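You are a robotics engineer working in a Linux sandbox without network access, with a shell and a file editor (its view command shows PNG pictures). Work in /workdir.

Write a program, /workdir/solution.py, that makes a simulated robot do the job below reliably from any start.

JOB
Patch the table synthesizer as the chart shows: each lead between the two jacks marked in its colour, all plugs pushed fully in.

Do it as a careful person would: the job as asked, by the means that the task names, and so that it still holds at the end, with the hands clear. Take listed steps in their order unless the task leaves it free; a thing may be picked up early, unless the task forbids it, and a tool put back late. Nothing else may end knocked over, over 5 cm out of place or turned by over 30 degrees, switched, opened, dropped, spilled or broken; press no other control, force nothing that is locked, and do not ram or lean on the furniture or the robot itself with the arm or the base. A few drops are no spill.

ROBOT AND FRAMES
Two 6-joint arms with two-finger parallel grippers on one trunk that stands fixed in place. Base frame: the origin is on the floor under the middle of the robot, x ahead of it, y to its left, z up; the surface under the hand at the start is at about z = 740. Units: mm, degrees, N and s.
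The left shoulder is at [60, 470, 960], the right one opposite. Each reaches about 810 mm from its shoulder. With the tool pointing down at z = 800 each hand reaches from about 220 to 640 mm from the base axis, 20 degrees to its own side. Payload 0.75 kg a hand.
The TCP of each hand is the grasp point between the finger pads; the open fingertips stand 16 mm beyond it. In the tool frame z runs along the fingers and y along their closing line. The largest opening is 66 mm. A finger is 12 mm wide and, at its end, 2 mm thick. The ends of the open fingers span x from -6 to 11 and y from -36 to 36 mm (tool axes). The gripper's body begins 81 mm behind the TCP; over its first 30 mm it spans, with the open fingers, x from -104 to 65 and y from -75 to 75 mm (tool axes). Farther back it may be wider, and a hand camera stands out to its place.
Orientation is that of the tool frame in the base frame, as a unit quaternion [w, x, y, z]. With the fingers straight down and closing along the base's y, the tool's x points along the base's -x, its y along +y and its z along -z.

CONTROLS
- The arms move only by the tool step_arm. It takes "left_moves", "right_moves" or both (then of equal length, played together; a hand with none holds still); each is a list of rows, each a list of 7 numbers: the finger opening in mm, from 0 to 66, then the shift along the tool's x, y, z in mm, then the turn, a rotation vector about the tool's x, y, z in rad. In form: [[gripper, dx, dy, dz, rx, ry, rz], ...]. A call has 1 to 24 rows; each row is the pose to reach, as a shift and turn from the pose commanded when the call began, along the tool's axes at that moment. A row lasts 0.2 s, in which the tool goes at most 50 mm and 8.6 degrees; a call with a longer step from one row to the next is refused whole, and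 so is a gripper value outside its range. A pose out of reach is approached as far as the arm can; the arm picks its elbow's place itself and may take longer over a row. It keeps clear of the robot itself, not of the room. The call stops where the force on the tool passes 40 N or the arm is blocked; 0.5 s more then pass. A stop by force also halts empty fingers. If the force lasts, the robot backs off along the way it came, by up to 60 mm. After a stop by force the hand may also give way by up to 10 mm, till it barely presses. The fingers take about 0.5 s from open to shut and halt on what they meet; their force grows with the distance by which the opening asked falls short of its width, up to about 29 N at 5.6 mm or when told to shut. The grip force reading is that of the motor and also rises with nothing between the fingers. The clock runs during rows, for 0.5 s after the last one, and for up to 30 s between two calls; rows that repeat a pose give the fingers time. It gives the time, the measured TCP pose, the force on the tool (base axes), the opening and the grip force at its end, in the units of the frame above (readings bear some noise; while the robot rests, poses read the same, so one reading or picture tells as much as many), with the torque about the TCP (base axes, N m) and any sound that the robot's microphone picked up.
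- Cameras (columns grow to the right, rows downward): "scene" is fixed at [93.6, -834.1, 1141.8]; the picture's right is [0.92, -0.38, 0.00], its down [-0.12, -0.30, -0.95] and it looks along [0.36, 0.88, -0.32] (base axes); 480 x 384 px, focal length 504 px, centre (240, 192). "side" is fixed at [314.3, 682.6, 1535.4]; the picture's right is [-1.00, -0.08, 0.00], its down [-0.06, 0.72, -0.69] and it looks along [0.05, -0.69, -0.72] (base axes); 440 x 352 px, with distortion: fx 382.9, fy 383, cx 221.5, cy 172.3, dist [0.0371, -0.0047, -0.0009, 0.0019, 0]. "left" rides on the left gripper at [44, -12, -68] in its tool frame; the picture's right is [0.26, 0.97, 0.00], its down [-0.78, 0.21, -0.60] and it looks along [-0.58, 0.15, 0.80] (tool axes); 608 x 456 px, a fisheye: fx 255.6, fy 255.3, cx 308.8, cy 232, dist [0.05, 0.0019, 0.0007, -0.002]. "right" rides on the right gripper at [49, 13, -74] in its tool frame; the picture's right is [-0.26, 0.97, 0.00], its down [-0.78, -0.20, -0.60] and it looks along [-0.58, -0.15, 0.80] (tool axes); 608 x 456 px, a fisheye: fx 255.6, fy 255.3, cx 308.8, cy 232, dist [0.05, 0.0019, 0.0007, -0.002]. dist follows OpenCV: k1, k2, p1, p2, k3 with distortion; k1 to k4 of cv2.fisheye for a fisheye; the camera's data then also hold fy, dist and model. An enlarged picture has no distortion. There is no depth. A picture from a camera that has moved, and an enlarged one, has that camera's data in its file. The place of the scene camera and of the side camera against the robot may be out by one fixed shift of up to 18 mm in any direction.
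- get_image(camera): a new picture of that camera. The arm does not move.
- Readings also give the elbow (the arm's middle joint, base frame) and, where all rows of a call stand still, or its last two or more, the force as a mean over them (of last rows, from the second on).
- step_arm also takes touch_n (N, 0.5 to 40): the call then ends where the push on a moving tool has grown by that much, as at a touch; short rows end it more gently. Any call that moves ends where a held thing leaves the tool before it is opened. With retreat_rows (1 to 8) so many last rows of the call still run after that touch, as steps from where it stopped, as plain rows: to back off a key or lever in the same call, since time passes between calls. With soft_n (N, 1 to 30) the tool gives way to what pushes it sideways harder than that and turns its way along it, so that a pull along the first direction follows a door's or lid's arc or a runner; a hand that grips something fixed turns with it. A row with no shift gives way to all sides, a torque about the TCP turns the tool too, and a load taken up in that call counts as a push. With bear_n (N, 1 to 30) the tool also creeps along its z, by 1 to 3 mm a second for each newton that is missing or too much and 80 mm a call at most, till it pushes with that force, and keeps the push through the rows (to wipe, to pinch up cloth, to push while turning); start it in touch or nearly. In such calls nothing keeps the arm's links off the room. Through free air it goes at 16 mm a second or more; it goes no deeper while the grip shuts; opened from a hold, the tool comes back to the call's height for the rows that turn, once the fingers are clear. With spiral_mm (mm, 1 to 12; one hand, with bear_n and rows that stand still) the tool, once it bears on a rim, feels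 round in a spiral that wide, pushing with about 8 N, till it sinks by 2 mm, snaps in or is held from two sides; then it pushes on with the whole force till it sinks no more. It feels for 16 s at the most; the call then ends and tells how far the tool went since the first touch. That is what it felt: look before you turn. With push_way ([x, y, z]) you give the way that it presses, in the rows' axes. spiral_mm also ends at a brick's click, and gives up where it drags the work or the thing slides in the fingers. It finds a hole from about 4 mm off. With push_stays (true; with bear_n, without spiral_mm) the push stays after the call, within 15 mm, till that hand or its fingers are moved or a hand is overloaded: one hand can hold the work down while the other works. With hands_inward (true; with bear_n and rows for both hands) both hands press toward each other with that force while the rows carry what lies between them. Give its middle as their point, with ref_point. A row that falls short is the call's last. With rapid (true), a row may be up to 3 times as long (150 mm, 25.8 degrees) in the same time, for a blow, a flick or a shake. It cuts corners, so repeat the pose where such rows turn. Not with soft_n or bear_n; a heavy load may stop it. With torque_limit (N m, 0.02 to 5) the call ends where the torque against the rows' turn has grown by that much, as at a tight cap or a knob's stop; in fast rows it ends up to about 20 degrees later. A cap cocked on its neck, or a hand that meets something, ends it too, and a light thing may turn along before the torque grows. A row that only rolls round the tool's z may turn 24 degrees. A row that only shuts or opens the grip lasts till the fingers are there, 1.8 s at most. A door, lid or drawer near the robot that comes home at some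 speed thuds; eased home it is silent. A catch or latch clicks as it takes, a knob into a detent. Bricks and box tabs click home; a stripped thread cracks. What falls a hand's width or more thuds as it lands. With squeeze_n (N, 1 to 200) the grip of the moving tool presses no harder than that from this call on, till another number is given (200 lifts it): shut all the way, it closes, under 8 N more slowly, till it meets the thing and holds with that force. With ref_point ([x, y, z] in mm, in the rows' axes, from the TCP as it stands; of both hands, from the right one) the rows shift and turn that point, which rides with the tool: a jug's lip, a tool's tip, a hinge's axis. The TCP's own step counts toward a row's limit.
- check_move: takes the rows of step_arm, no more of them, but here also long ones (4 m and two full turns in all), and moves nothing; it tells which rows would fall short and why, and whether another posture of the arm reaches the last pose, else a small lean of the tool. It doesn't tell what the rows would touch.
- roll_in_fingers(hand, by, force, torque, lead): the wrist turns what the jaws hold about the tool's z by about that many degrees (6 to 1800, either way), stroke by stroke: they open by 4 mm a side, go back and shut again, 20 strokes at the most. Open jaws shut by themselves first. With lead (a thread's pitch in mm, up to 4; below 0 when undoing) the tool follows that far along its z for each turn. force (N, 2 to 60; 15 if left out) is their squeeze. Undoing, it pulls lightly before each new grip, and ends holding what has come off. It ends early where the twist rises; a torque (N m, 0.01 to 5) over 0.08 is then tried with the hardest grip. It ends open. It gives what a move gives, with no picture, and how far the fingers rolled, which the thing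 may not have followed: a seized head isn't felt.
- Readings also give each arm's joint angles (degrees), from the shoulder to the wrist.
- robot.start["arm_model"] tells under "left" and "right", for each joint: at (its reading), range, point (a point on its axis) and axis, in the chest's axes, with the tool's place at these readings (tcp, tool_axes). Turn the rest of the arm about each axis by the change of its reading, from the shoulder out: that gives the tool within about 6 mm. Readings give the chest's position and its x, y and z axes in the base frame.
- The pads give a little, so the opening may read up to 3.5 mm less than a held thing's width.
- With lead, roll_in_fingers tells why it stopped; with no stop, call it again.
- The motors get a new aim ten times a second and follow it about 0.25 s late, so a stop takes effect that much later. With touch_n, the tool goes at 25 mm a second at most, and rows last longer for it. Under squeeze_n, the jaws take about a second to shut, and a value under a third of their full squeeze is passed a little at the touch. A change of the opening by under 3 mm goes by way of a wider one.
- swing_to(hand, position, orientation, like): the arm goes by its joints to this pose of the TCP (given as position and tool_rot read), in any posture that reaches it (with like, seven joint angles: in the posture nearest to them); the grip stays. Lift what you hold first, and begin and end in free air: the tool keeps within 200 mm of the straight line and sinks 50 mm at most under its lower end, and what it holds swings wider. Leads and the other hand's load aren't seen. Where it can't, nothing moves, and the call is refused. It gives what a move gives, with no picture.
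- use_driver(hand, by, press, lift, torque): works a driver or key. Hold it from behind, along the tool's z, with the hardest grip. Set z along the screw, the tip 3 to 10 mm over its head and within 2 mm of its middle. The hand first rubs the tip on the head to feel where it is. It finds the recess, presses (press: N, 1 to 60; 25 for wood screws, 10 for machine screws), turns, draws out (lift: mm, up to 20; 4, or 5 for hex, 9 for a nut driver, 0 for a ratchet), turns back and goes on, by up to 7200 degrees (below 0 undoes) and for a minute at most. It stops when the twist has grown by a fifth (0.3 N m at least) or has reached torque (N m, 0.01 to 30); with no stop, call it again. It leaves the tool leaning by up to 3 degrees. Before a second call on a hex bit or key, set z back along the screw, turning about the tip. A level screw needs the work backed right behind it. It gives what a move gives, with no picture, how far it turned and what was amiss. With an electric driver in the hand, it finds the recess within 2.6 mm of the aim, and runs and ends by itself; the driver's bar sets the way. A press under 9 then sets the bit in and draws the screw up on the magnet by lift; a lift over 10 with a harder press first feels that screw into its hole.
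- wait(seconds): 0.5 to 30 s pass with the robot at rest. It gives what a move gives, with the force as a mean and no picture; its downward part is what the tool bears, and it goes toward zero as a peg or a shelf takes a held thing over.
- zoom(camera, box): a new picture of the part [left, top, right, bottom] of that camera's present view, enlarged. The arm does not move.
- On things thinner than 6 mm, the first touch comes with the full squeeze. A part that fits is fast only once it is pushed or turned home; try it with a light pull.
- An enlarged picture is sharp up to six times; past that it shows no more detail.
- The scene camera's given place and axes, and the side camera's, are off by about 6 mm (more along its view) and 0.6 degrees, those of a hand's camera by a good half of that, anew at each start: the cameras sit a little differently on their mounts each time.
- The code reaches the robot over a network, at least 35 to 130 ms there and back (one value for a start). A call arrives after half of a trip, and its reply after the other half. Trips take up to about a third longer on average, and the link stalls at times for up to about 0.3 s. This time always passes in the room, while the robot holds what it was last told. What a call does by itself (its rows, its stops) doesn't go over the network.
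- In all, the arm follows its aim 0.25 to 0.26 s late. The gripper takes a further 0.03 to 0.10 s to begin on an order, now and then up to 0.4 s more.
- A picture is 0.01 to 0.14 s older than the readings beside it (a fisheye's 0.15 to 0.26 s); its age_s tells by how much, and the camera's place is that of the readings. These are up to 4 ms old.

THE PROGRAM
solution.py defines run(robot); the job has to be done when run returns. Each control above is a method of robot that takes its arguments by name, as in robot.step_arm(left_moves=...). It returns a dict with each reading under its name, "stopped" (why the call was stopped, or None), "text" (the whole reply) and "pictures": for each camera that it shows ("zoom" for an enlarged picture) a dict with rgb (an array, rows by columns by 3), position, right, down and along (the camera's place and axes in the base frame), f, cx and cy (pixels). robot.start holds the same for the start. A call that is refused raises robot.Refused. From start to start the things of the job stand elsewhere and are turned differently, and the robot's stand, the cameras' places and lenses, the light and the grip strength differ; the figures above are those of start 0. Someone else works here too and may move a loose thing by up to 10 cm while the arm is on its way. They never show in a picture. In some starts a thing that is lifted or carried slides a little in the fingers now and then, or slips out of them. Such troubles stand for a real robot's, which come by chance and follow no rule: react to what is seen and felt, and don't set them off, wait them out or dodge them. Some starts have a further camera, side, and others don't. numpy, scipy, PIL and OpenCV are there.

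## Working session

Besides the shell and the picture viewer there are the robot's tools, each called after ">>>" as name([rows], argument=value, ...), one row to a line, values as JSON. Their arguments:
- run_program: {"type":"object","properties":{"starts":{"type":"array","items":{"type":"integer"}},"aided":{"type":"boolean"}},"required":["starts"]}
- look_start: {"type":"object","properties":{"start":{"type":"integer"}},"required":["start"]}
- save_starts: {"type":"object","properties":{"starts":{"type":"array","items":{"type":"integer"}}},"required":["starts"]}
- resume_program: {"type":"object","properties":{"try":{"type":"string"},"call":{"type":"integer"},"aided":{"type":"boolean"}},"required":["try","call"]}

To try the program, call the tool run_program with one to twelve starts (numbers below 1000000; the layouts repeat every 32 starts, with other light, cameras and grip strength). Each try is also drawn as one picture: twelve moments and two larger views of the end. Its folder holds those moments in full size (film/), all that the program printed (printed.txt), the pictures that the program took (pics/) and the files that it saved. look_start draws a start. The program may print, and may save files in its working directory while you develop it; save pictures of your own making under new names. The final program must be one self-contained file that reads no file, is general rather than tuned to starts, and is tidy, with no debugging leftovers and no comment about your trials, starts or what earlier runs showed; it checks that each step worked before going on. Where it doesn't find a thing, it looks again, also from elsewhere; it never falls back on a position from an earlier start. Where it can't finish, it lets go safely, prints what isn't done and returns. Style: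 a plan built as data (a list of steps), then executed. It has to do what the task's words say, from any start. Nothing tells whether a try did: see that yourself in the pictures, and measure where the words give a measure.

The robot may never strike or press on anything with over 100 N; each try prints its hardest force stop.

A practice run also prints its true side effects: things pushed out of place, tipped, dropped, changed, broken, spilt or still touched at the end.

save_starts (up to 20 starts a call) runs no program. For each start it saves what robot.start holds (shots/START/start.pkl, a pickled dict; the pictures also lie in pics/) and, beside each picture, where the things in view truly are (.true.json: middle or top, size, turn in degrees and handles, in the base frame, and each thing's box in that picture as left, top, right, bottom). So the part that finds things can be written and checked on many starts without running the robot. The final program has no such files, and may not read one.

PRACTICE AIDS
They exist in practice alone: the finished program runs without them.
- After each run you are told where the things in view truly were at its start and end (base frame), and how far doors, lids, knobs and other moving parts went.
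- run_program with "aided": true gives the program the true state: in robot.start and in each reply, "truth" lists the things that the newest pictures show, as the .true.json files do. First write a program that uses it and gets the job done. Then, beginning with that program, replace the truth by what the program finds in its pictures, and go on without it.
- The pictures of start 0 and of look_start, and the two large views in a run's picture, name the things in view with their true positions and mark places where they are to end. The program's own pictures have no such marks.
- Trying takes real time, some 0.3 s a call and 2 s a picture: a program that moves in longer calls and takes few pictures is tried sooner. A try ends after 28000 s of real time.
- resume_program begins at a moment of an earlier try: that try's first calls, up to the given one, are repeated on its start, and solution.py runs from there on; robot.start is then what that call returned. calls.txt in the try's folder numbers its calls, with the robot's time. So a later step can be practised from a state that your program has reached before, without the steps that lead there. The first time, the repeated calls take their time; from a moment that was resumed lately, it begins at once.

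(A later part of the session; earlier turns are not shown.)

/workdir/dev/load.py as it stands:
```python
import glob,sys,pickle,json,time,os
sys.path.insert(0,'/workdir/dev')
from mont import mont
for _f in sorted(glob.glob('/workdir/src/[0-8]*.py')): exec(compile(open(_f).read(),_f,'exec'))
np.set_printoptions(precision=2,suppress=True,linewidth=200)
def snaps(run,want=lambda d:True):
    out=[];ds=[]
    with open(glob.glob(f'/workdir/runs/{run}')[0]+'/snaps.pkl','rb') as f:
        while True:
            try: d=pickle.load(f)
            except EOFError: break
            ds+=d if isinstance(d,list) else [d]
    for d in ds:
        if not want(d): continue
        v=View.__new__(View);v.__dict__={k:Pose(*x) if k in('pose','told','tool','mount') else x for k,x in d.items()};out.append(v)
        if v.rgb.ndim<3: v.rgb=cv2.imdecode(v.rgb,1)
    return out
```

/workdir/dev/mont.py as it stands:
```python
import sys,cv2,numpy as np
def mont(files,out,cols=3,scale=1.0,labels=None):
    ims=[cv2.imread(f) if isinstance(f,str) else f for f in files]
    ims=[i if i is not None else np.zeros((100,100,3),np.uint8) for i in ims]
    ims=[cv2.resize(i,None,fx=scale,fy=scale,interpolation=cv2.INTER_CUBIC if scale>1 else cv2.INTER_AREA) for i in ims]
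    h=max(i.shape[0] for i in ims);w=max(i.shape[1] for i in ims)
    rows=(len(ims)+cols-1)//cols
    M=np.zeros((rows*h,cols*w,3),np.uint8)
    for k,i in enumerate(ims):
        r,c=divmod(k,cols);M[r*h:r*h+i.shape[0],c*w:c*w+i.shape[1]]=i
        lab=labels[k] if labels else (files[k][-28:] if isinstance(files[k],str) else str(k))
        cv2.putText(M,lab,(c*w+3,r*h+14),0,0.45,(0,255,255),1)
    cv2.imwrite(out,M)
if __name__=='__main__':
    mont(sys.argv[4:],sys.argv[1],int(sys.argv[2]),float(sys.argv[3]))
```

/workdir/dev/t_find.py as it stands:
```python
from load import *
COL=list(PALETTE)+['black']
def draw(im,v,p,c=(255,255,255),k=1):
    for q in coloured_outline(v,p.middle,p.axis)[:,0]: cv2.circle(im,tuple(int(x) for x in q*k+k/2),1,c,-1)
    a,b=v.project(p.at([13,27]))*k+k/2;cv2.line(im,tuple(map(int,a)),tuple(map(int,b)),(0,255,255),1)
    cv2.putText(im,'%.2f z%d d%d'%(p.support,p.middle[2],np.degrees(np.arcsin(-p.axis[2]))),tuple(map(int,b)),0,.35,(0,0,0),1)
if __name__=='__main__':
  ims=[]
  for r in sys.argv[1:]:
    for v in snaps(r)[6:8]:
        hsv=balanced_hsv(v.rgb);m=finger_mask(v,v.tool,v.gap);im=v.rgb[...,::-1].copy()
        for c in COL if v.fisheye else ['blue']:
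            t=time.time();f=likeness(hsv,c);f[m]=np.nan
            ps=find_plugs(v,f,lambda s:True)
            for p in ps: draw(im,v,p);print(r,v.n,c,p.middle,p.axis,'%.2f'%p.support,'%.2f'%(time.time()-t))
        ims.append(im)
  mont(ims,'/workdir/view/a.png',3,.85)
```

>>> run_program(starts=[347,348,357,361,362,363,355,358,375,369,344,350])

```text
start 347: the program ran to its end; ended at 1208 s after 934 calls; force stops 0; side effects: none; picture: runs/030_start347/film.png
truly, at the start (base frame, mm): red patch lead middle [462.0, -426.0, 743.0]; red plug middle [452.0, -330.0, 746.0], turned 123.0 degrees; red plug middle [490.0, -334.0, 746.0], turned 15.0 degrees; yellow patch lead middle [464.0, 293.0, 743.0]; yellow plug middle [444.0, 199.0, 746.0], turned 32.0 degrees; yellow plug middle [481.0, 198.0, 746.0], turned 132.0 degrees; pink patch lead middle [685.0, 238.0, 743.0]; pink plug middle [640.0, 152.0, 746.0], turned -1.0 degrees; pink plug middle [676.0, 142.0, 746.0], turned 145.0 degrees; green patch lead middle [347.0, -411.0, 743.0]; green plug middle [351.0, -313.0, 746.0], turned 7.0 degrees; green plug middle [388.0, -322.0, 746.0], turned 155.0 degrees; purple patch lead middle [671.0, -460.0, 743.0]; purple plug middle [639.0, -369.0, 746.0], turned 164.0 degrees; purple plug middle [677.0, -363.0, 746.0], turned 29.0 degrees; blue patch lead middle [390.0, 254.0, 743.0]
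truly, at the end (base frame, mm): red patch lead middle [575.0, -5.0, 852.0]; red plug middle [541.0, 54.0, 807.0], turned -13.0 degrees; red plug middle [527.0, -56.0, 807.0], turned 20.0 degrees; yellow patch lead middle [544.0, -27.0, 851.0]; yellow plug middle [519.0, -112.0, 807.0], turned 113.0 degrees; yellow plug middle [509.0, 59.0, 807.0], turned 148.0 degrees; pink patch lead middle [518.0, 60.0, 857.0]; pink plug middle [502.0, 3.0, 807.0], turned -171.0 degrees; pink plug middle [446.0, 67.0, 807.0], turned 12.0 degrees; green patch lead middle [510.0, -18.0, 878.0]; green plug middle [495.0, -52.0, 807.0], turned -6.0 degrees; green plug middle [470.0, 7.0, 807.0], turned 51.0 degrees; purple patch lead middle [489.0, -68.0, 867.0]; purple plug middle [439.0, 11.0, 807.0], turned -5.0 degrees; purple plug middle [480.0, -163.0, 807.0], turned -13.0 degrees; blue patch lead middle [501.0, -88.0, 854.0]
389 patch pink - one end is still loose
417 patch pink - the plug is not where it was seen
452 patch pink - the plug is not where it was seen
934 All leads are patched.

start 348: the program ran to its end; ended at 824 s after 674 calls; force stops 0; side effects: none; picture: runs/030_start348/film.png
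truly, at the start (base frame, mm): red patch lead middle [391.0, -408.0, 743.0]; red plug middle [383.0, -311.0, 746.0], turned 122.0 degrees; red plug middle [420.0, -315.0, 746.0], turned 14.0 degrees; yellow patch lead middle [433.0, 345.0, 743.0]; yellow plug middle [399.0, 254.0, 746.0], turned 24.0 degrees; yellow plug middle [437.0, 248.0, 746.0], turned 124.0 degrees; pink patch lead middle [564.0, 280.0, 743.0]; pink plug middle [559.0, 182.0, 746.0], turned 23.0 degrees; pink plug middle [597.0, 188.0, 746.0], turned 170.0 degrees; green patch lead middle [321.0, -381.0, 743.0]; green plug middle [311.0, -284.0, 746.0], turned 16.0 degrees; green plug middle [348.0, -288.0, 746.0], turned 164.0 degrees; purple patch lead middle [609.0, -351.0, 743.0]; purple plug middle [604.0, -254.0, 746.0], turned 147.0 degrees; purple plug middle [642.0, -260.0, 746.0], turned 12.0 degrees; blue patch lead middle [300.0, 347.0, 743.0]
truly, at the end (base frame, mm): red patch lead middle [499.0, 32.0, 853.0]; red plug middle [462.0, 90.0, 807.0], turned -13.0 degrees; red plug middle [454.0, -21.0, 807.0], turned 23.0 degrees; yellow patch lead middle [466.0, 8.0, 853.0]; yellow plug middle [450.0, -77.0, 807.0], turned 113.0 degrees; yellow plug middle [430.0, 93.0, 807.0], turned 175.0 degrees; pink patch lead middle [394.0, 68.0, 885.0]; pink plug middle [426.0, 37.0, 807.0], turned 158.0 degrees; pink plug middle [367.0, 97.0, 807.0], turned -9.0 degrees; green patch lead middle [432.0, -2.0, 879.0]; green plug middle [423.0, -19.0, 807.0], turned 15.0 degrees; green plug middle [395.0, 39.0, 807.0], turned 40.0 degrees; purple patch lead middle [401.0, -46.0, 867.0]; purple plug middle [414.0, -131.0, 807.0], turned -2.0 degrees; purple plug middle [363.0, 41.0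, 807.0], turned -146.0 degrees; blue patch lead middle [393.0, -95.0, 840.0]
674 All leads are patched.

start 357: the program ran to its end; ended at 1059 s after 826 calls; force stops 0; side effects: none; picture: runs/030_start357/film.png
truly, at the start (base frame, mm): red patch lead middle [426.0, -372.0, 744.0]; red plug middle [379.0, -288.0, 746.0], turned -166.0 degrees; red plug middle [431.0, -272.0, 746.0], turned -172.0 degrees; yellow patch lead middle [416.0, 342.0, 743.0]; yellow plug middle [401.0, 247.0, 746.0], turned 51.0 degrees; yellow plug middle [439.0, 248.0, 746.0], turned 118.0 degrees; pink patch lead middle [609.0, 287.0, 743.0]; pink plug middle [559.0, 204.0, 746.0], turned -5.0 degrees; pink plug middle [595.0, 191.0, 746.0], turned 142.0 degrees; green patch lead middle [389.0, -364.0, 745.0]; green plug middle [307.0, -324.0, 746.0], turned -106.0 degrees; green plug middle [327.0, -292.0, 747.0], turned -105.0 degrees; purple patch lead middle [608.0, -365.0, 743.0]; purple plug middle [600.0, -268.0, 746.0], turned 160.0 degrees; purple plug middle [638.0, -273.0, 746.0], turned 28.0 degrees; blue patch lead middle [303.0, 297.0, 743.0]
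truly, at the end (base frame, mm): red patch lead middle [463.0, 49.0, 854.0]; red plug middle [423.0, 106.0, 807.0], turned -6.0 degrees; red plug middle [421.0, -6.0, 807.0], turned 7.0 degrees; yellow patch lead middle [431.0, 24.0, 854.0]; yellow plug middle [391.0, 106.0, 807.0], turned 175.0 degrees; yellow plug middle [420.0, -62.0, 807.0], turned -84.0 degrees; pink patch lead middle [402.0, 96.0, 862.0]; pink plug middle [390.0, 51.0, 807.0], turned 155.0 degrees; pink plug middle [327.0, 108.0, 807.0], turned 5.0 degrees; green patch lead middle [419.0, 36.0, 870.0]; green plug middle [358.0, 51.0, 807.0], turned -143.0 degrees; green plug middle [389.0, -5.0, 807.0], turned -156.0 degrees; purple patch lead middle [365.0, -17.0, 846.0]; purple plug middle [386.0, -117.0, 807.0], turned 2.0 degrees; purple plug middle [326.0, 52.0, 807.0], turned -161.0 degrees; blue patch lead middle [389.0, -69.0, 832.0]
558 patch black - the plug is not where it was seen
592 patch black - the right hand was stopped on its way
608 patch black - the right hand was stopped on its way
636 patch black - the right hand was stopped on its way
826 All leads are patched.

start 361: the program ran to its end; ended at 1144 s after 926 calls; force stops 1, the hardest at 48 N; side effects: none; picture: runs/030_start361/film.png
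truly, at the start (base frame, mm): red patch lead middle [436.0, -306.0, 743.0]; red plug middle [413.0, -212.0, 746.0], turned 101.0 degrees; red plug middle [451.0, -211.0, 746.0], turned 53.0 degrees; yellow patch lead middle [451.0, 440.0, 744.0]; yellow plug middle [439.0, 345.0, 746.0], turned 3.0 degrees; yellow plug middle [473.0, 344.0, 746.0], turned 4.0 degrees; pink patch lead middle [634.0, 440.0, 745.0]; pink plug middle [650.0, 343.0, 746.0], turned 12.0 degrees; pink plug middle [685.0, 359.0, 746.0], turned 22.0 degrees; green patch lead middle [355.0, -296.0, 743.0]; green plug middle [332.0, -201.0, 746.0], turned 23.0 degrees; green plug middle [370.0, -200.0, 746.0], turned 171.0 degrees; purple patch lead middle [583.0, -288.0, 743.0]; purple plug middle [599.0, -195.0, 746.0], turned -5.0 degrees; purple plug middle [628.0, -200.0, 746.0], turned 140.0 degrees; blue patch lead middle [408.0, 450.0, 744.0]
truly, at the end (base frame, mm): red patch lead middle [582.0, 188.0, 833.0]; red plug middle [540.0, 137.0, 807.0], turned 100.0 degrees; red plug middle [554.0, 248.0, 807.0], turned 13.0 degrees; yellow patch lead middle [524.0, 176.0, 849.0]; yellow plug middle [533.0, 82.0, 807.0], turned 130.0 degrees; yellow plug middle [522.0, 252.0, 807.0], turned 177.0 degrees; pink patch lead middle [463.0, 241.0, 878.0]; pink plug middle [515.0, 197.0, 808.0], turned 179.0 degrees; pink plug middle [459.0, 261.0, 807.0], turned 120.0 degrees; green patch lead middle [523.0, 177.0, 873.0]; green plug middle [508.0, 141.0, 807.0], turned 22.0 degrees; green plug middle [483.0, 201.0, 807.0], turned 65.0 degrees; purple patch lead middle [494.0, 124.0, 866.0]; purple plug middle [494.0, 31.0, 807.0], turned -4.0 degrees; purple plug middle [452.0, 205.0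, 807.0], turned -151.0 degrees; blue patch lead middle [489.0, 102.0, 845.0]
413 patch blue - the plug lies askew in the fingers
456 patch blue - the plug is not where it was seen
468 patch blue - the left hand was stopped on its way
501 patch blue - the left hand was stopped on its way
539 patch blue - the fingers stand 7.7 mm apart, which is not a plug
926 All leads are patched.

start 362: the program ran to its end; ended at 1518 s after 1212 calls; force stops 0; side effects: none; picture: runs/030_start362/film.png
truly, at the start (base frame, mm): red patch lead middle [298.0, -212.0, 743.0]; red plug middle [296.0, -115.0, 746.0], turned 8.0 degrees; red plug middle [334.0, -122.0, 746.0], turned 46.0 degrees; yellow patch lead middle [420.0, 493.0, 743.0]; yellow plug middle [393.0, 400.0, 746.0], turned 28.0 degrees; yellow plug middle [431.0, 396.0, 746.0], turned 127.0 degrees; pink patch lead middle [662.0, 445.0, 743.0]; pink plug middle [606.0, 366.0, 746.0], turned -9.0 degrees; pink plug middle [640.0, 350.0, 746.0], turned 137.0 degrees; green patch lead middle [322.0, -120.0, 744.0]; green plug middle [319.0, -23.0, 746.0], turned -9.0 degrees; green plug middle [356.0, -30.0, 746.0], turned -7.0 degrees; purple patch lead middle [554.0, -207.0, 743.0]; purple plug middle [543.0, -111.0, 746.0], turned 151.0 degrees; purple plug middle [581.0, -114.0, 746.0], turned 16.0 degrees; blue patch lead middle [349.0, 445.0, 743.0]
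truly, at the end (base frame, mm): red patch lead middle [493.0, 170.0, 828.0]; red plug middle [509.0, 140.0, 807.0], turned -17.0 degrees; red plug middle [510.0, 252.0, 807.0], turned -65.0 degrees; yellow patch lead middle [526.0, 165.0, 852.0]; yellow plug middle [478.0, 252.0, 807.0], turned -172.0 degrees; yellow plug middle [508.0, 84.0, 807.0], turned -118.0 degrees; pink patch lead middle [430.0, 206.0, 835.0]; pink plug middle [477.0, 196.0, 807.0], turned 172.0 degrees; pink plug middle [414.0, 253.0, 807.0], turned 10.0 degrees; green patch lead middle [471.0, 128.0, 826.0]; green plug middle [477.0, 140.0, 807.0], turned 171.0 degrees; green plug middle [445.0, 197.0, 807.0], turned -31.0 degrees; purple patch lead middle [467.0, 123.0, 857.0]; purple plug middle [475.0, 28.0, 807.0], turned 3.0 degrees; purple plug middle [413.0, 197.0, 808.0], turned -129.0 degrees; blue patch lead middle [487.0, 106.0, 854.0]
253 patch red - no plug shows between the fingers
648 patch black - the plug is not where it was seen
709 patch black - the plug is stuck
754 patch black - the plug is not where it was seen
790 patch black - the plug is not where it was seen
832 patch black - the plug is not where it was seen
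891 patch black - the plug is not where it was seen
1044 patch black - the plug is not where it was seen
1103 patch black - the right hand was stopped on its way
1208 patch black - the plug is not where it was seen
1212 Not patched: orange, black

start 363: the program ran to its end; ended at 936 s after 714 calls; force stops 0; side effects: none; picture: runs/030_start363/film.png
truly, at the start (base frame, mm): red patch lead middle [451.0, -346.0, 743.0]; red plug middle [447.0, -249.0, 746.0], turned 116.0 degrees; red plug middle [485.0, -255.0, 746.0], turned 12.0 degrees; yellow patch lead middle [361.0, 338.0, 745.0]; yellow plug middle [344.0, 243.0, 746.0], turned 179.0 degrees; yellow plug middle [382.0, 243.0, 746.0], turned -166.0 degrees; pink patch lead middle [626.0, 338.0, 743.0]; pink plug middle [665.0, 249.0, 746.0], turned 53.0 degrees; pink plug middle [696.0, 271.0, 746.0], turned -167.0 degrees; green patch lead middle [375.0, -352.0, 743.0]; green plug middle [338.0, -262.0, 746.0], turned 31.0 degrees; green plug middle [375.0, -255.0, 746.0], turned -180.0 degrees; purple patch lead middle [614.0, -365.0, 743.0]; purple plug middle [591.0, -271.0, 746.0], turned 158.0 degrees; purple plug middle [629.0, -269.0, 746.0], turned 23.0 degrees; blue patch lead middle [384.0, 261.0, 743.0]
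truly, at the end (base frame, mm): red patch lead middle [583.0, 99.0, 862.0]; red plug middle [537.0, 146.0, 807.0], turned 13.0 degrees; red plug middle [553.0, 36.0, 807.0], turned 38.0 degrees; yellow patch lead middle [559.0, 66.0, 859.0]; yellow plug middle [561.0, -20.0, 807.0], turned 137.0 degrees; yellow plug middle [505.0, 141.0, 807.0], turned 162.0 degrees; pink patch lead middle [478.0, 106.0, 896.0]; pink plug middle [513.0, 86.0, 807.0], turned -178.0 degrees; pink plug middle [442.0, 132.0, 807.0], turned 13.0 degrees; green patch lead middle [540.0, 75.0, 872.0]; green plug middle [482.0, 82.0, 807.0], turned 10.0 degrees; green plug middle [521.0, 31.0, 807.0], turned 15.0 degrees; purple patch lead middle [513.0, 9.0, 873.0]; purple plug middle [450.0, 77.0, 807.0], turned 28.0 degrees; purple plug middle [538.0, -80.0, 807.0], turned 10.0 degrees; blue patch lead middle [529.0, -28.0, 834.0]
714 All leads are patched.

start 355: the program ran to its end; ended at 878 s after 717 calls; force stops 0; side effects: none; picture: runs/030_start355/film.png
truly, at the start (base frame, mm): red patch lead middle [469.0, -421.0, 743.0]; red plug middle [444.0, -327.0, 746.0], turned 132.0 degrees; red plug middle [482.0, -325.0, 746.0], turned 24.0 degrees; yellow patch lead middle [448.0, 317.0, 743.0]; yellow plug middle [426.0, 223.0, 746.0], turned 35.0 degrees; yellow plug middle [464.0, 222.0, 746.0], turned 126.0 degrees; pink patch lead middle [632.0, 328.0, 743.0]; pink plug middle [604.0, 235.0, 746.0], turned 7.0 degrees; pink plug middle [642.0, 231.0, 746.0], turned 159.0 degrees; green patch lead middle [361.0, -384.0, 743.0]; green plug middle [340.0, -289.0, 746.0], turned 22.0 degrees; green plug middle [378.0, -288.0, 746.0], turned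 170.0 degrees; purple patch lead middle [685.0, -385.0, 743.0]; purple plug middle [635.0, -302.0, 746.0], turned 176.0 degrees; purple plug middle [670.0, -289.0, 746.0], turned 41.0 degrees; blue patch lead middle [335.0, 326.0, 743.0]
truly, at the end (base frame, mm): red patch lead middle [546.0, 47.0, 844.0]; red plug middle [533.0, -9.0, 807.0], turned 29.0 degrees; red plug middle [515.0, 102.0, 807.0], turned 56.0 degrees; yellow patch lead middle [536.0, 20.0, 840.0]; yellow plug middle [484.0, 96.0, 807.0], turned 161.0 degrees; yellow plug middle [542.0, -64.0, 807.0], turned -82.0 degrees; pink patch lead middle [476.0, 82.0, 890.0]; pink plug middle [492.0, 41.0, 807.0], turned -175.0 degrees; pink plug middle [421.0, 86.0, 807.0], turned -38.0 degrees; green patch lead middle [516.0, 21.0, 882.0]; green plug middle [461.0, 36.0, 807.0], turned -16.0 degrees; green plug middle [501.0, -14.0, 807.0], turned 15.0 degrees; purple patch lead middle [489.0, -40.0, 874.0]; purple plug middle [429.0, 31.0, 807.0], turned 29.0 degrees; purple plug middle [519.0, -124.0, 807.0], turned 1.0 degrees; blue patch lead middle [525.0, -43.0, 848.0]
717 All leads are patched.

start 358: the program ran to its end; ended at 943 s after 728 calls; force stops 0; side effects: none; picture: runs/030_start358/film.png
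truly, at the start (base frame, mm): red patch lead middle [513.0, -332.0, 743.0]; red plug middle [480.0, -240.0, 746.0], turned -176.0 degrees; red plug middle [513.0, -238.0, 746.0], turned 30.0 degrees; yellow patch lead middle [449.0, 344.0, 743.0]; yellow plug middle [471.0, 250.0, 746.0], turned 57.0 degrees; yellow plug middle [506.0, 266.0, 746.0], turned 157.0 degrees; pink patch lead middle [647.0, 379.0, 743.0]; pink plug middle [649.0, 282.0, 746.0], turned 28.0 degrees; pink plug middle [686.0, 290.0, 746.0], turned 174.0 degrees; green patch lead middle [382.0, -362.0, 743.0]; green plug middle [376.0, -265.0, 746.0], turned 13.0 degrees; green plug middle [414.0, -270.0, 746.0], turned 161.0 degrees; purple patch lead middle [690.0, -304.0, 743.0]; purple plug middle [697.0, -207.0, 746.0], turned 140.0 degrees; purple plug middle [733.0, -217.0, 746.0], turned 5.0 degrees; blue patch lead middle [374.0, 348.0, 743.0]
truly, at the end (base frame, mm): red patch lead middle [589.0, 95.0, 862.0]; red plug middle [546.0, 147.0, 807.0], turned 16.0 degrees; red plug middle [553.0, 35.0, 807.0], turned 16.0 degrees; yellow patch lead middle [558.0, 65.0, 857.0]; yellow plug middle [514.0, 145.0, 807.0], turned -174.0 degrees; yellow plug middle [555.0, -21.0, 807.0], turned -74.0 degrees; pink patch lead middle [484.0, 115.0, 897.0]; pink plug middle [517.0, 89.0, 807.0], turned -176.0 degrees; pink plug middle [451.0, 142.0, 807.0], turned 0.0 degrees; green patch lead middle [542.0, 69.0, 877.0]; green plug middle [486.0, 87.0, 807.0], turned -6.0 degrees; green plug middle [520.0, 33.0, 807.0], turned 12.0 degrees; purple patch lead middle [517.0, 17.0, 861.0]; purple plug middle [454.0, 85.0, 807.0], turned 8.0 degrees; purple plug middle [526.0, -78.0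, 808.0], turned 26.0 degrees; blue patch lead middle [522.0, -40.0, 838.0]
471 patch purple - the plug first had to be laid within easier reach
728 All leads are patched.

start 375: the program ran to its end; ended at 840 s after 681 calls; force stops 0; side effects: none; picture: runs/030_start375/film.png
truly, at the start (base frame, mm): red patch lead middle [479.0, -324.0, 743.0]; red plug middle [449.0, -232.0, 746.0], turned 134.0 degrees; red plug middle [487.0, -228.0, 746.0], turned 26.0 degrees; yellow patch lead middle [449.0, 377.0, 743.0]; yellow plug middle [424.0, 284.0, 746.0], turned 46.0 degrees; yellow plug middle [462.0, 281.0, 746.0], turned 112.0 degrees; pink patch lead middle [698.0, 360.0, 743.0]; pink plug middle [641.0, 281.0, 746.0], turned -10.0 degrees; pink plug middle [675.0, 265.0, 746.0], turned 137.0 degrees; green patch lead middle [391.0, -332.0, 743.0]; green plug middle [368.0, -238.0, 746.0], turned 23.0 degrees; green plug middle [406.0, -237.0, 746.0], turned 171.0 degrees; purple patch lead middle [687.0, -299.0, 743.0]; purple plug middle [645.0, -212.0, 746.0], turned 170.0 degrees; purple plug middle [681.0, -203.0, 746.0], turned 35.0 degrees; blue patch lead middle [331.0, 239.0, 743.0]
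truly, at the end (base frame, mm): red patch lead middle [565.0, 100.0, 848.0]; red plug middle [540.0, 47.0, 807.0], turned 35.0 degrees; red plug middle [532.0, 159.0, 807.0], turned 60.0 degrees; yellow patch lead middle [511.0, 40.0, 831.0]; yellow plug middle [500.0, 157.0, 807.0], turned -169.0 degrees; yellow plug middle [544.0, -9.0, 807.0], turned -78.0 degrees; pink patch lead middle [504.0, 154.0, 874.0]; pink plug middle [504.0, 101.0, 807.0], turned -174.0 degrees; pink plug middle [436.0, 152.0, 807.0], turned -4.0 degrees; green patch lead middle [508.0, 75.0, 884.0]; green plug middle [508.0, 45.0, 807.0], turned -4.0 degrees; green plug middle [472.0, 98.0, 807.0], turned 66.0 degrees; purple patch lead middle [495.0, 29.0, 857.0]; purple plug middle [515.0, -66.0, 807.0], turned 8.0 degrees; purple plug middle [440.0, 96.0, 807.0], turned -144.0 degrees; blue patch lead middle [513.0, -22.0, 835.0]
681 All leads are patched.

start 369: the program ran to its end; ended at 1163 s after 894 calls; force stops 0; side effects: none; picture: runs/030_start369/film.png
truly, at the start (base frame, mm): red patch lead middle [392.0, -240.0, 743.0]; red plug middle [377.0, -145.0, 746.0], turned 126.0 degrees; red plug middle [415.0, -146.0, 746.0], turned 18.0 degrees; yellow patch lead middle [418.0, 447.0, 743.0]; yellow plug middle [394.0, 353.0, 746.0], turned 30.0 degrees; yellow plug middle [432.0, 351.0, 746.0], turned 130.0 degrees; pink patch lead middle [570.0, 473.0, 743.0]; pink plug middle [548.0, 378.0, 746.0], turned 16.0 degrees; pink plug middle [586.0, 377.0, 746.0], turned 156.0 degrees; green patch lead middle [293.0, -265.0, 743.0]; green plug middle [289.0, -168.0, 746.0], turned 12.0 degrees; green plug middle [327.0, -174.0, 746.0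], turned 160.0 degrees; purple patch lead middle [555.0, -241.0, 744.0]; purple plug middle [571.0, -145.0, 746.0], turned -22.0 degrees; purple plug middle [606.0, -158.0, 746.0], turned -21.0 degrees; blue patch lead middle [316.0, 471.0, 743.0]
truly, at the end (base frame, mm): red patch lead middle [511.0, 209.0, 848.0]; red plug middle [464.0, 257.0, 807.0], turned 38.0 degrees; red plug middle [477.0, 146.0, 807.0], turned -47.0 degrees; yellow patch lead middle [482.0, 177.0, 854.0]; yellow plug middle [432.0, 254.0, 807.0], turned -166.0 degrees; yellow plug middle [483.0, 91.0, 807.0], turned -58.0 degrees; pink patch lead middle [408.0, 230.0, 892.0]; pink plug middle [439.0, 198.0, 807.0], turned -167.0 degrees; pink plug middle [369.0, 247.0, 807.0], turned -1.0 degrees; green patch lead middle [468.0, 188.0, 855.0]; green plug middle [445.0, 143.0, 808.0], turned 171.0 degrees; green plug middle [407.0, 195.0, 807.0], turned 24.0 degrees; purple patch lead middle [424.0, 104.0, 844.0]; purple plug middle [457.0, 31.0, 807.0], turned 17.0 degrees; purple plug middle [375.0, 191.0, 807.0], turned 7.0 degrees; blue patch lead middle [463.0, 96.0, 844.0]
624 patch black - the plug is not where it was seen
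659 patch black - the fingers stand 0.0 mm apart, which is not a plug
772 patch black - the right hand was stopped on its way
894 All leads are patched.

start 344: the program ran to its end; ended at 805 s after 631 calls; force stops 0; side effects: none; picture: runs/030_start344/film.png
truly, at the start (base frame, mm): red patch lead middle [371.0, -349.0, 743.0]; red plug middle [371.0, -252.0, 746.0], turned 72.0 degrees; red plug middle [409.0, -260.0, 746.0], turned 39.0 degrees; yellow patch lead middle [393.0, 327.0, 743.0]; yellow plug middle [361.0, 236.0, 746.0], turned 41.0 degrees; yellow plug middle [399.0, 230.0, 746.0], turned 108.0 degrees; pink patch lead middle [684.0, 249.0, 743.0]; pink plug middle [656.0, 156.0, 746.0], turned 9.0 degrees; pink plug middle [693.0, 152.0, 746.0], turned 156.0 degrees; green patch lead middle [267.0, -412.0, 743.0]; green plug middle [291.0, -318.0, 746.0], turned -24.0 degrees; green plug middle [325.0, -334.0, 746.0], turned -23.0 degrees; purple patch lead middle [584.0, -369.0, 743.0]; purple plug middle [544.0, -280.0, 746.0], turned 169.0 degrees; purple plug middle [581.0, -272.0, 746.0], turned 34.0 degrees; blue patch lead middle [309.0, 295.0, 743.0]
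truly, at the end (base frame, mm): red patch lead middle [477.0, 62.0, 847.0]; red plug middle [435.0, 117.0, 807.0], turned 3.0 degrees; red plug middle [436.0, 5.0, 807.0], turned 26.0 degrees; yellow patch lead middle [445.0, 35.0, 852.0]; yellow plug middle [403.0, 116.0, 807.0], turned 176.0 degrees; yellow plug middle [436.0, -51.0, 807.0], turned -82.0 degrees; pink patch lead middle [418.0, 90.0, 853.0]; pink plug middle [403.0, 61.0, 807.0], turned -151.0 degrees; pink plug middle [339.0, 116.0, 808.0], turned -48.0 degrees; green patch lead middle [427.0, 49.0, 873.0]; green plug middle [372.0, 60.0, 807.0], turned -18.0 degrees; green plug middle [404.0, 5.0, 807.0], turned 24.0 degrees; purple patch lead middle [400.0, -11.0, 862.0]; purple plug middle [340.0, 60.0, 807.0], turned -11.0 degrees; purple plug middle [404.0, -107.0, 807.0], turned 23.0 degrees; blue patch lead middle [417.0, -48.0, 844.0]
631 All leads are patched.

start 350: the program ran to its end; ended at 860 s after 659 calls; force stops 0; side effects: none; picture: runs/030_start350/film.png
truly, at the start (base frame, mm): red patch lead middle [433.0, -341.0, 743.0]; red plug middle [411.0, -248.0, 746.0], turned 44.0 degrees; red plug middle [444.0, -245.0, 746.0], turned 33.0 degrees; yellow patch lead middle [377.0, 228.0, 746.0]; yellow plug middle [349.0, 139.0, 746.0], turned 37.0 degrees; yellow plug middle [382.0, 157.0, 746.0], turned -159.0 degrees; pink patch lead middle [625.0, 337.0, 743.0]; pink plug middle [607.0, 242.0, 746.0], turned 15.0 degrees; pink plug middle [645.0, 242.0, 746.0], turned 162.0 degrees; green patch lead middle [310.0, -320.0, 742.0]; green plug middle [336.0, -226.0, 746.0], turned -27.0 degrees; green plug middle [370.0, -244.0, 746.0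], turned -27.0 degrees; purple patch lead middle [611.0, -326.0, 743.0]; purple plug middle [606.0, -229.0, 746.0], turned 120.0 degrees; purple plug middle [644.0, -235.0, 746.0], turned 38.0 degrees; blue patch lead middle [356.0, 327.0, 743.0]
truly, at the end (base frame, mm): red patch lead middle [579.0, 81.0, 852.0]; red plug middle [549.0, 29.0, 807.0], turned 31.0 degrees; red plug middle [548.0, 141.0, 807.0], turned 66.0 degrees; yellow patch lead middle [556.0, 56.0, 854.0]; yellow plug middle [516.0, 141.0, 807.0], turned -164.0 degrees; yellow plug middle [549.0, -27.0, 807.0], turned -24.0 degrees; pink patch lead middle [482.0, 113.0, 896.0]; pink plug middle [516.0, 85.0, 807.0], turned -180.0 degrees; pink plug middle [453.0, 141.0, 807.0], turned -10.0 degrees; green patch lead middle [542.0, 69.0, 872.0]; green plug middle [485.0, 85.0, 807.0], turned 2.0 degrees; green plug middle [516.0, 29.0, 807.0], turned 24.0 degrees; purple patch lead middle [506.0, 12.0, 859.0]; purple plug middle [517.0, -83.0, 807.0], turned 3.0 degrees; purple plug middle [453.0, 85.0, 807.0], turned -99.0 degrees; blue patch lead middle [527.0, -8.0, 857.0]
659 All leads are patched.
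```

```bash
cd /workdir/dev; cat lg.sh sum.sh; W=190 sh lg.sh 030_start362 560 900 '>>|SETBACK|<< (search|sight|pick|held_plug|ease_in|hand_over)|TEXT.*(heard|stop)' | head -120
```

```text
#!/bin/sh
# lg.sh run from to [grep]
awk -v a=$2 -v b=$3 '{n=substr($1,2)+0; if(n>=a&&n<=b||substr($1,1,1)!="[")print}' /workdir/runs/$1/log.txt | sed 's/ lag \[[^]]*\]//; s/  */ /g; s/\[ /[/g; s/ \]/]/g; s/np.float64//; s/ cpu .*//; s/^\[\([0-9]*\) [^]]*\]/\1/' | grep -Ev "TEXT stops so far: [0-9]*(, the hardest at [0-9]* N)?$" | grep -E "${4:-.}" | cut -c1-${W:-170}
#!/bin/sh
# sum.sh run from to : compact story
W=200 sh lg.sh $1 ${2:-0} ${3:-9999} '<< search|>> seat|>> hand_over|>> pull_out|>> turn_plug|>> hang|SETBACK|<< ease_in|<< seat|>> find_panel' | sed 's/<< search \[\([a-z]*\)\] -> /@\1 /; s/ th[-0-9]* s\(0\...\|1.00\))\]$/ \1/; s/Plug(//; s/>> seat \[\(.\), .*th\([-0-9]*\).*), \([0-9]*\), [a-z]*\]/seat\3\1 th\2/; s/>> hand_over.*/RELAY/; s/>> pull_out \[\(.\), \([0-9]*\).*/pull\2\1/; s/[0-9]* >> turn_plug.*/turn/; s/[0-9]* >> hang.*/hang/; s/[0-9]* << ease_in.*-> \(.\).*/\1/; s/[0-9]* << seat.*/OK/; s/>> find_panel.*/FINDPANEL/; s/\([0-9][0-9]\)\.[0-9]*/\1/g' | tr '\n' ' ' | sed 's/ \([0-9]* @\)/\n\1/g'; echo
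561 << held_plug [l, Plug([5.5 0.1 6.] [0.64 0.01 0.77] th40 s0.62)] -> Plug([5.6 0.1 5.8] [0.64 0.01 0.77] th40 s0.66)
565 << ease_in [l, Plug([5.6 0.1 5.8] [0.64 0.01 0.77] th40 s0.66), -12, [-48. -28. 0.]] -> True
570 >> pull_out [r, 15, 7.0]
579 << held_plug [r, Plug([5.7 0. 7.9] [0.64 0. 0.77] th40 s0.00)] -> Plug([6. 0.1 7.1] [0.64 0. 0.76] th40 s0.63)
579 << hand_over [l, Plug([5.5 0.1 6.] [0.64 0.01 0.77] th40 s0.62), black] -> [r, Plug([6. 0.1 7.1] [0.64 0. 0.76] th40 s0.63)]
579 >> hang_out [r, 35.0, -240.0]
585 << held_plug [r, Plug([6. 0.1 7.1] [0.64 0. 0.76] th40 s0.63)] -> Plug([5.9 0.1 7.4] [0.65 -0. 0.76] th40 s0.63)
585 >> seat [r, Plug([5.9 0.1 7.4] [0.65 -0. 0.76] th40 s0.63), 20, black]
590 << held_plug [r, Plug([5.9 0.1 7.4] [0.65 -0. 0.76] th40 s0.63)] -> Plug([7.2 0.2 6.9] [0.59 -0.01 0.81] th36 s0.53)
594 << ease_in [r, Plug([7.2 0.2 6.9] [0.59 -0.01 0.81] th36 s0.53), 12, [48. -140. 0.]] -> True
602 << held_plug [r, Plug([5.9 0.1 7.4] [0.65 -0. 0.76] th40 s0.63)] -> Plug([5.6 0.1 7.1] [0.68 -0. 0.74] th42 s0.63)
607 << held_plug [r, Plug([5.6 0.1 7.1] [0.68 -0. 0.74] th42 s0.63)] -> Plug([6.1 0.2 6.4] [0.65 -0. 0.76] th40 s0.60)
609 << ease_in [r, Plug([6.1 0.2 6.4] [0.65 -0. 0.76] th40 s0.60), 12, [48. -140. 0.]] -> True
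610 TEXT heard: snap
614 >> plug_in [black]
614 >> search [black]
636 << search [black] -> [r, Plug([113. -184.2 -4.7] [0.49 0.25 -0.83] th149 s0.55)]
636 >> pick [r, Plug([113. -184.2 -4.7] [0.49 0.25 -0.83] th149 s0.55), black]
639 << sight [r, Plug([113. -184.2 -4.7] [0.49 0.25 -0.83] th149 s0.55), black] -> Plug([110.3 -186.4 13.4] [0.48 0.87 -0.11] th103 s0.57)
643 << sight [r, Plug([110.3 -186.4 13.4] [0.48 0.87 -0.11] th103 s0.57), black] -> None
648 SETBACK patch black - the plug is not where it was seen
649 >> recover [black]
651 >> plug_in [black]
651 >> search [black]
692 << search [black] -> None
692 >> pull_out [r, 20]
708 TEXT heard: pop
709 SETBACK patch black - the plug is stuck
710 >> recover [black]
732 >> plug_in [black]
732 >> search [black]
748 << search [black] -> [r, Plug([3.9 -208.1 -48.3] [-0.55 0.83 -0.09] th-100 s0.59)]
748 >> pick [r, Plug([3.9 -208.1 -48.3] [-0.55 0.83 -0.09] th-100 s0.59), black]
750 << sight [r, Plug([3.9 -208.1 -48.3] [-0.55 0.83 -0.09] th-100 s0.59), black] -> None
754 SETBACK patch black - the plug is not where it was seen
755 >> recover [black]
757 >> plug_in [black]
757 >> search [black]
784 << search [black] -> [r, Plug([3.7 -208.5 -47.9] [-0.54 0.83 -0.12] th-103 s0.56)]
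784 >> pick [r, Plug([3.7 -208.5 -47.9] [-0.54 0.83 -0.12] th-103 s0.56), black]
786 << sight [r, Plug([3.7 -208.5 -47.9] [-0.54 0.83 -0.12] th-103 s0.56), black] -> None
790 SETBACK patch black - the plug is not where it was seen
791 >> recover [black]
793 >> plug_in [black]
793 >> search [black]
825 << search [black] -> [r, Plug([112. -186.5 5.1] [0.45 0.26 -0.85] th152 s0.59)]
825 >> pick [r, Plug([112. -186.5 5.1] [0.45 0.26 -0.85] th152 s0.59), black]
828 << sight [r, Plug([112. -186.5 5.1] [0.45 0.26 -0.85] th152 s0.59), black] -> None
832 SETBACK patch black - the plug is not where it was seen
833 >> recover [black]
835 >> plug_in [black]
835 >> search [black]
883 << search [black] -> [r, Plug([4.2 -208.7 -48.1] [-0.55 0.83 -0.11] th-101 s0.58)]
883 >> pick [r, Plug([4.2 -208.7 -48.1] [-0.55 0.83 -0.11] th-101 s0.58), black]
886 << sight [r, Plug([4.2 -208.7 -48.1] [-0.55 0.83 -0.11] th-101 s0.58), black] -> None
891 SETBACK patch black - the plug is not where it was seen
892 >> recover [black]
894 >> plug_in [orange]
894 >> search [orange]
897 << search [orange] -> [r, Plug([-7.8 -229.5 -49.2] [-0.06 1. -0.03] th-116 s0.71)]
897 >> pick [r, Plug([-7.8 -229.5 -49.2] [-0.06 1. -0.03] th-116 s0.71), orange]
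900 << sight [r, Plug([-7.8 -229.5 -49.2] [-0.06 1. -0.03] th-116 s0.71), orange] -> Plug([-7.6 -229.7 -49.9] [-0.05 1. -0.01] th-99 s0.82)
```

```bash
cd /workdir/dev && cat show.py wat.py; python3 wat.py 030_start362 all
```

```text
# show.py run n1 n2 ... : pictures with overlays
from load import *
from t_find import draw
def render(v):
    im=np.ascontiguousarray(v.rgb[...,::-1])
    for J in JACKS:
        q=v.project(J+np.array([6.3*heading(a) for a in range(0,360,45)]+[[0,0,0]]))
        if not v.fisheye:
            for u in q: cv2.circle(im,tuple(int(round(x)) for x in u),1,(0,255,0),-1)
        else: cv2.circle(im,tuple(int(round(x)) for x in q[-1]),1,(0,255,0),-1)
    if v.by=='held_plug':
        p=find_held_plug(v,v.mount,held_at(42),14);w=copy.copy(v);w.pose=v.mount
        for q in fine_outline(w,p.middle,p.axis)[:,0]: cv2.circle(im,tuple(int(round(x)) for x in q),1,(255,255,0),-1)
        t=v.tool(p.at(PIN));cv2.drawMarker(im,tuple(int(x) for x in v.project(t*[1,1,0])),(255,0,255),0,8)
        cv2.putText(im,'tip %s th%.0f s%.2f'%(t.round(1),slant_of(p),p.support),(5,40),0,.6,(0,255,255),2)
    if v.by in('plugs_near','close_up') and v.tag:
        f=colour_fields(v,finger_mask(v,v.tool,v.gap),[v.tag])[v.tag]
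        for p in find_plugs(v,f,lambda s:True,v.tag=="black"): draw(im,v,p)
    return im
if __name__=='__main__':
    ims=[];labs=[];run=None
    for a in sys.argv[1:]:
        if 'start' in a: run=a;continue
        lo,hi=(list(map(int,a.split('-')))*2)[:2] if '-' in a else (int(a),)*2
        for v in snaps(run,lambda d:lo<=d['n']<=hi): ims.append(render(v));labs.append('%s %d %s %s'%(run[4:],v.n,v.by,v.tag))
    c=2 if len(ims)<=4 else 3 if len(ims)<=9 else 4
    mont(ims,'/workdir/view/a.png',c,{2:1,3:.75,4:.6}[c],labs)
# wat.py run [n...] : debug scene zooms (last one if no n)
import sys,glob,json,numpy as np
from mont import mont
fs=[];args=sys.argv[1:]
def scene(run):
    out=[]
    for f in sorted(glob.glob(f'/workdir/runs/{run}/pics/*zoom*.json'),key=lambda f:int(f.split('/')[-1].split('_')[0])):
        p=json.load(open(f))['position']
        if np.linalg.norm(np.subtract(p,json.load(open(f'/workdir/runs/{run}/pics/000_scene.json'))['position']))<5: out.append(f[:-4]+'png')
    return out
for i,a in enumerate(args):
    if 'start' in a:
        S=scene(a)
        if i+1==len(args) or 'start' in args[i+1]: fs.append(S[-1])
    elif a=='all': fs+=S
    else: fs.append(S[int(a)])
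c=2 if len(fs)<=4 else 3 if len(fs)<=9 else 4
mont(fs,'/workdir/view/a.png',c,{2:1.4,3:1,4:.85}[c])
```

View /workdir/view/a.png

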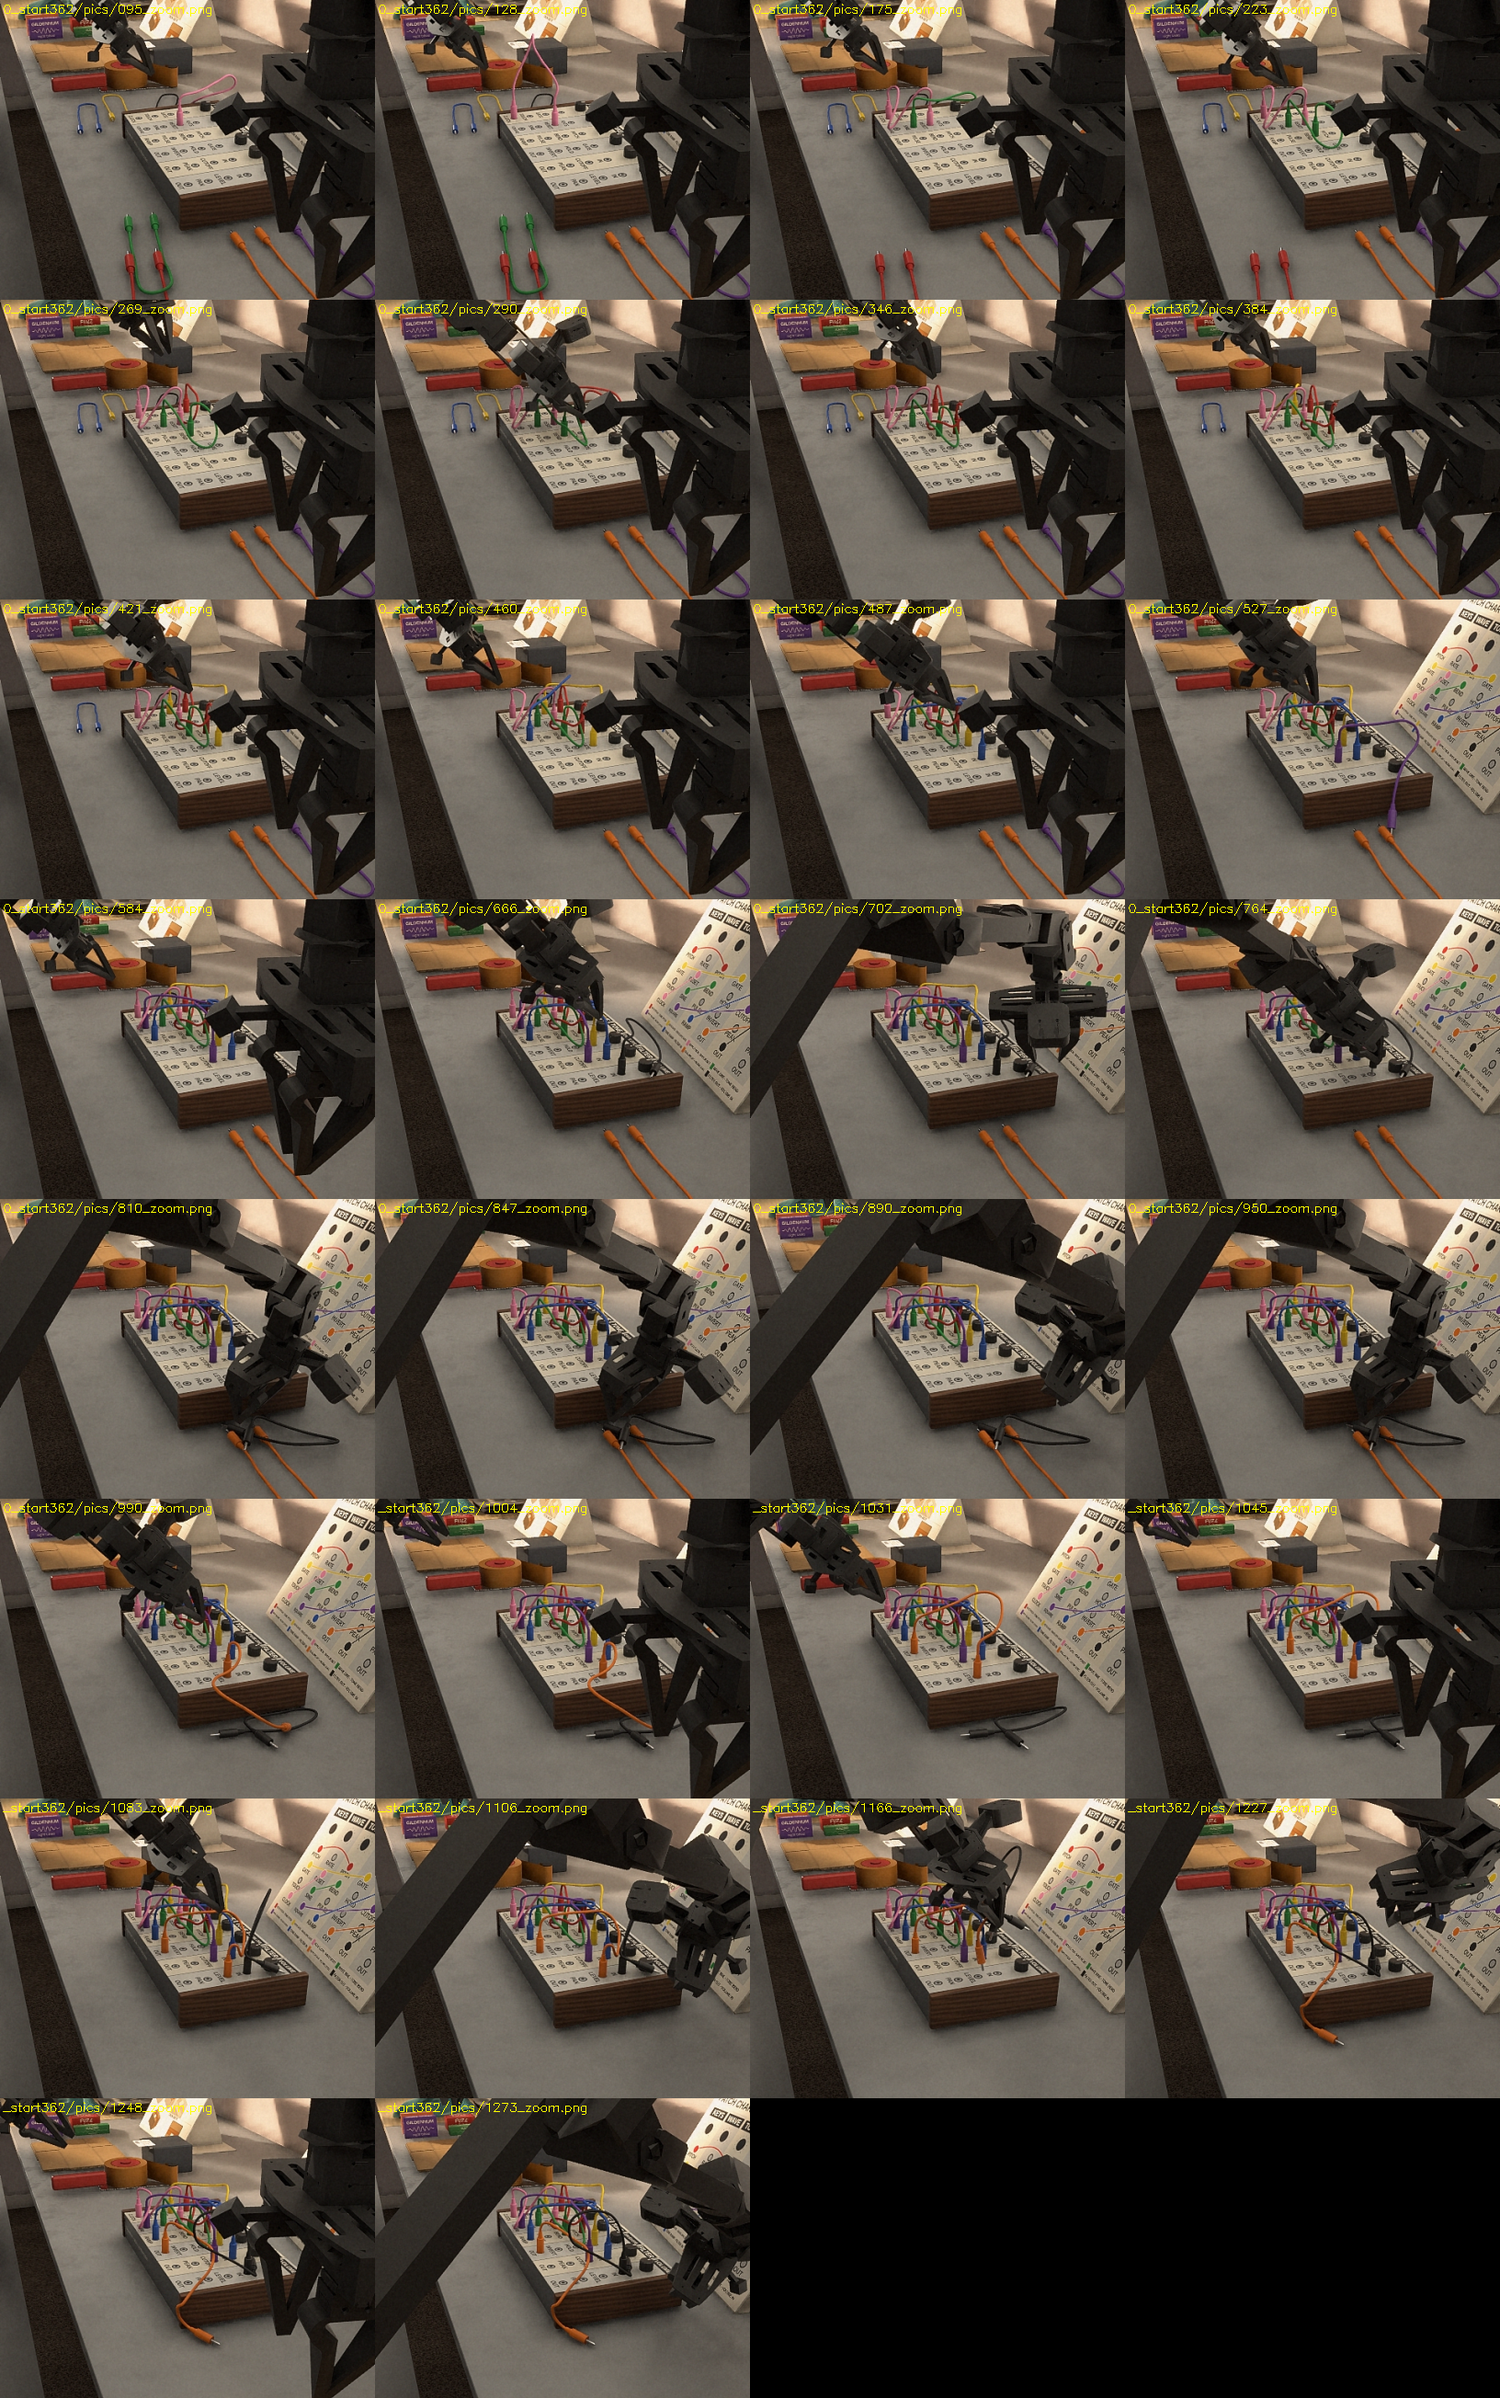

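```bash
cd /workdir/dev && python3 show.py 030_start362 583-590 603-606 615 
```

```text
(no output)
```

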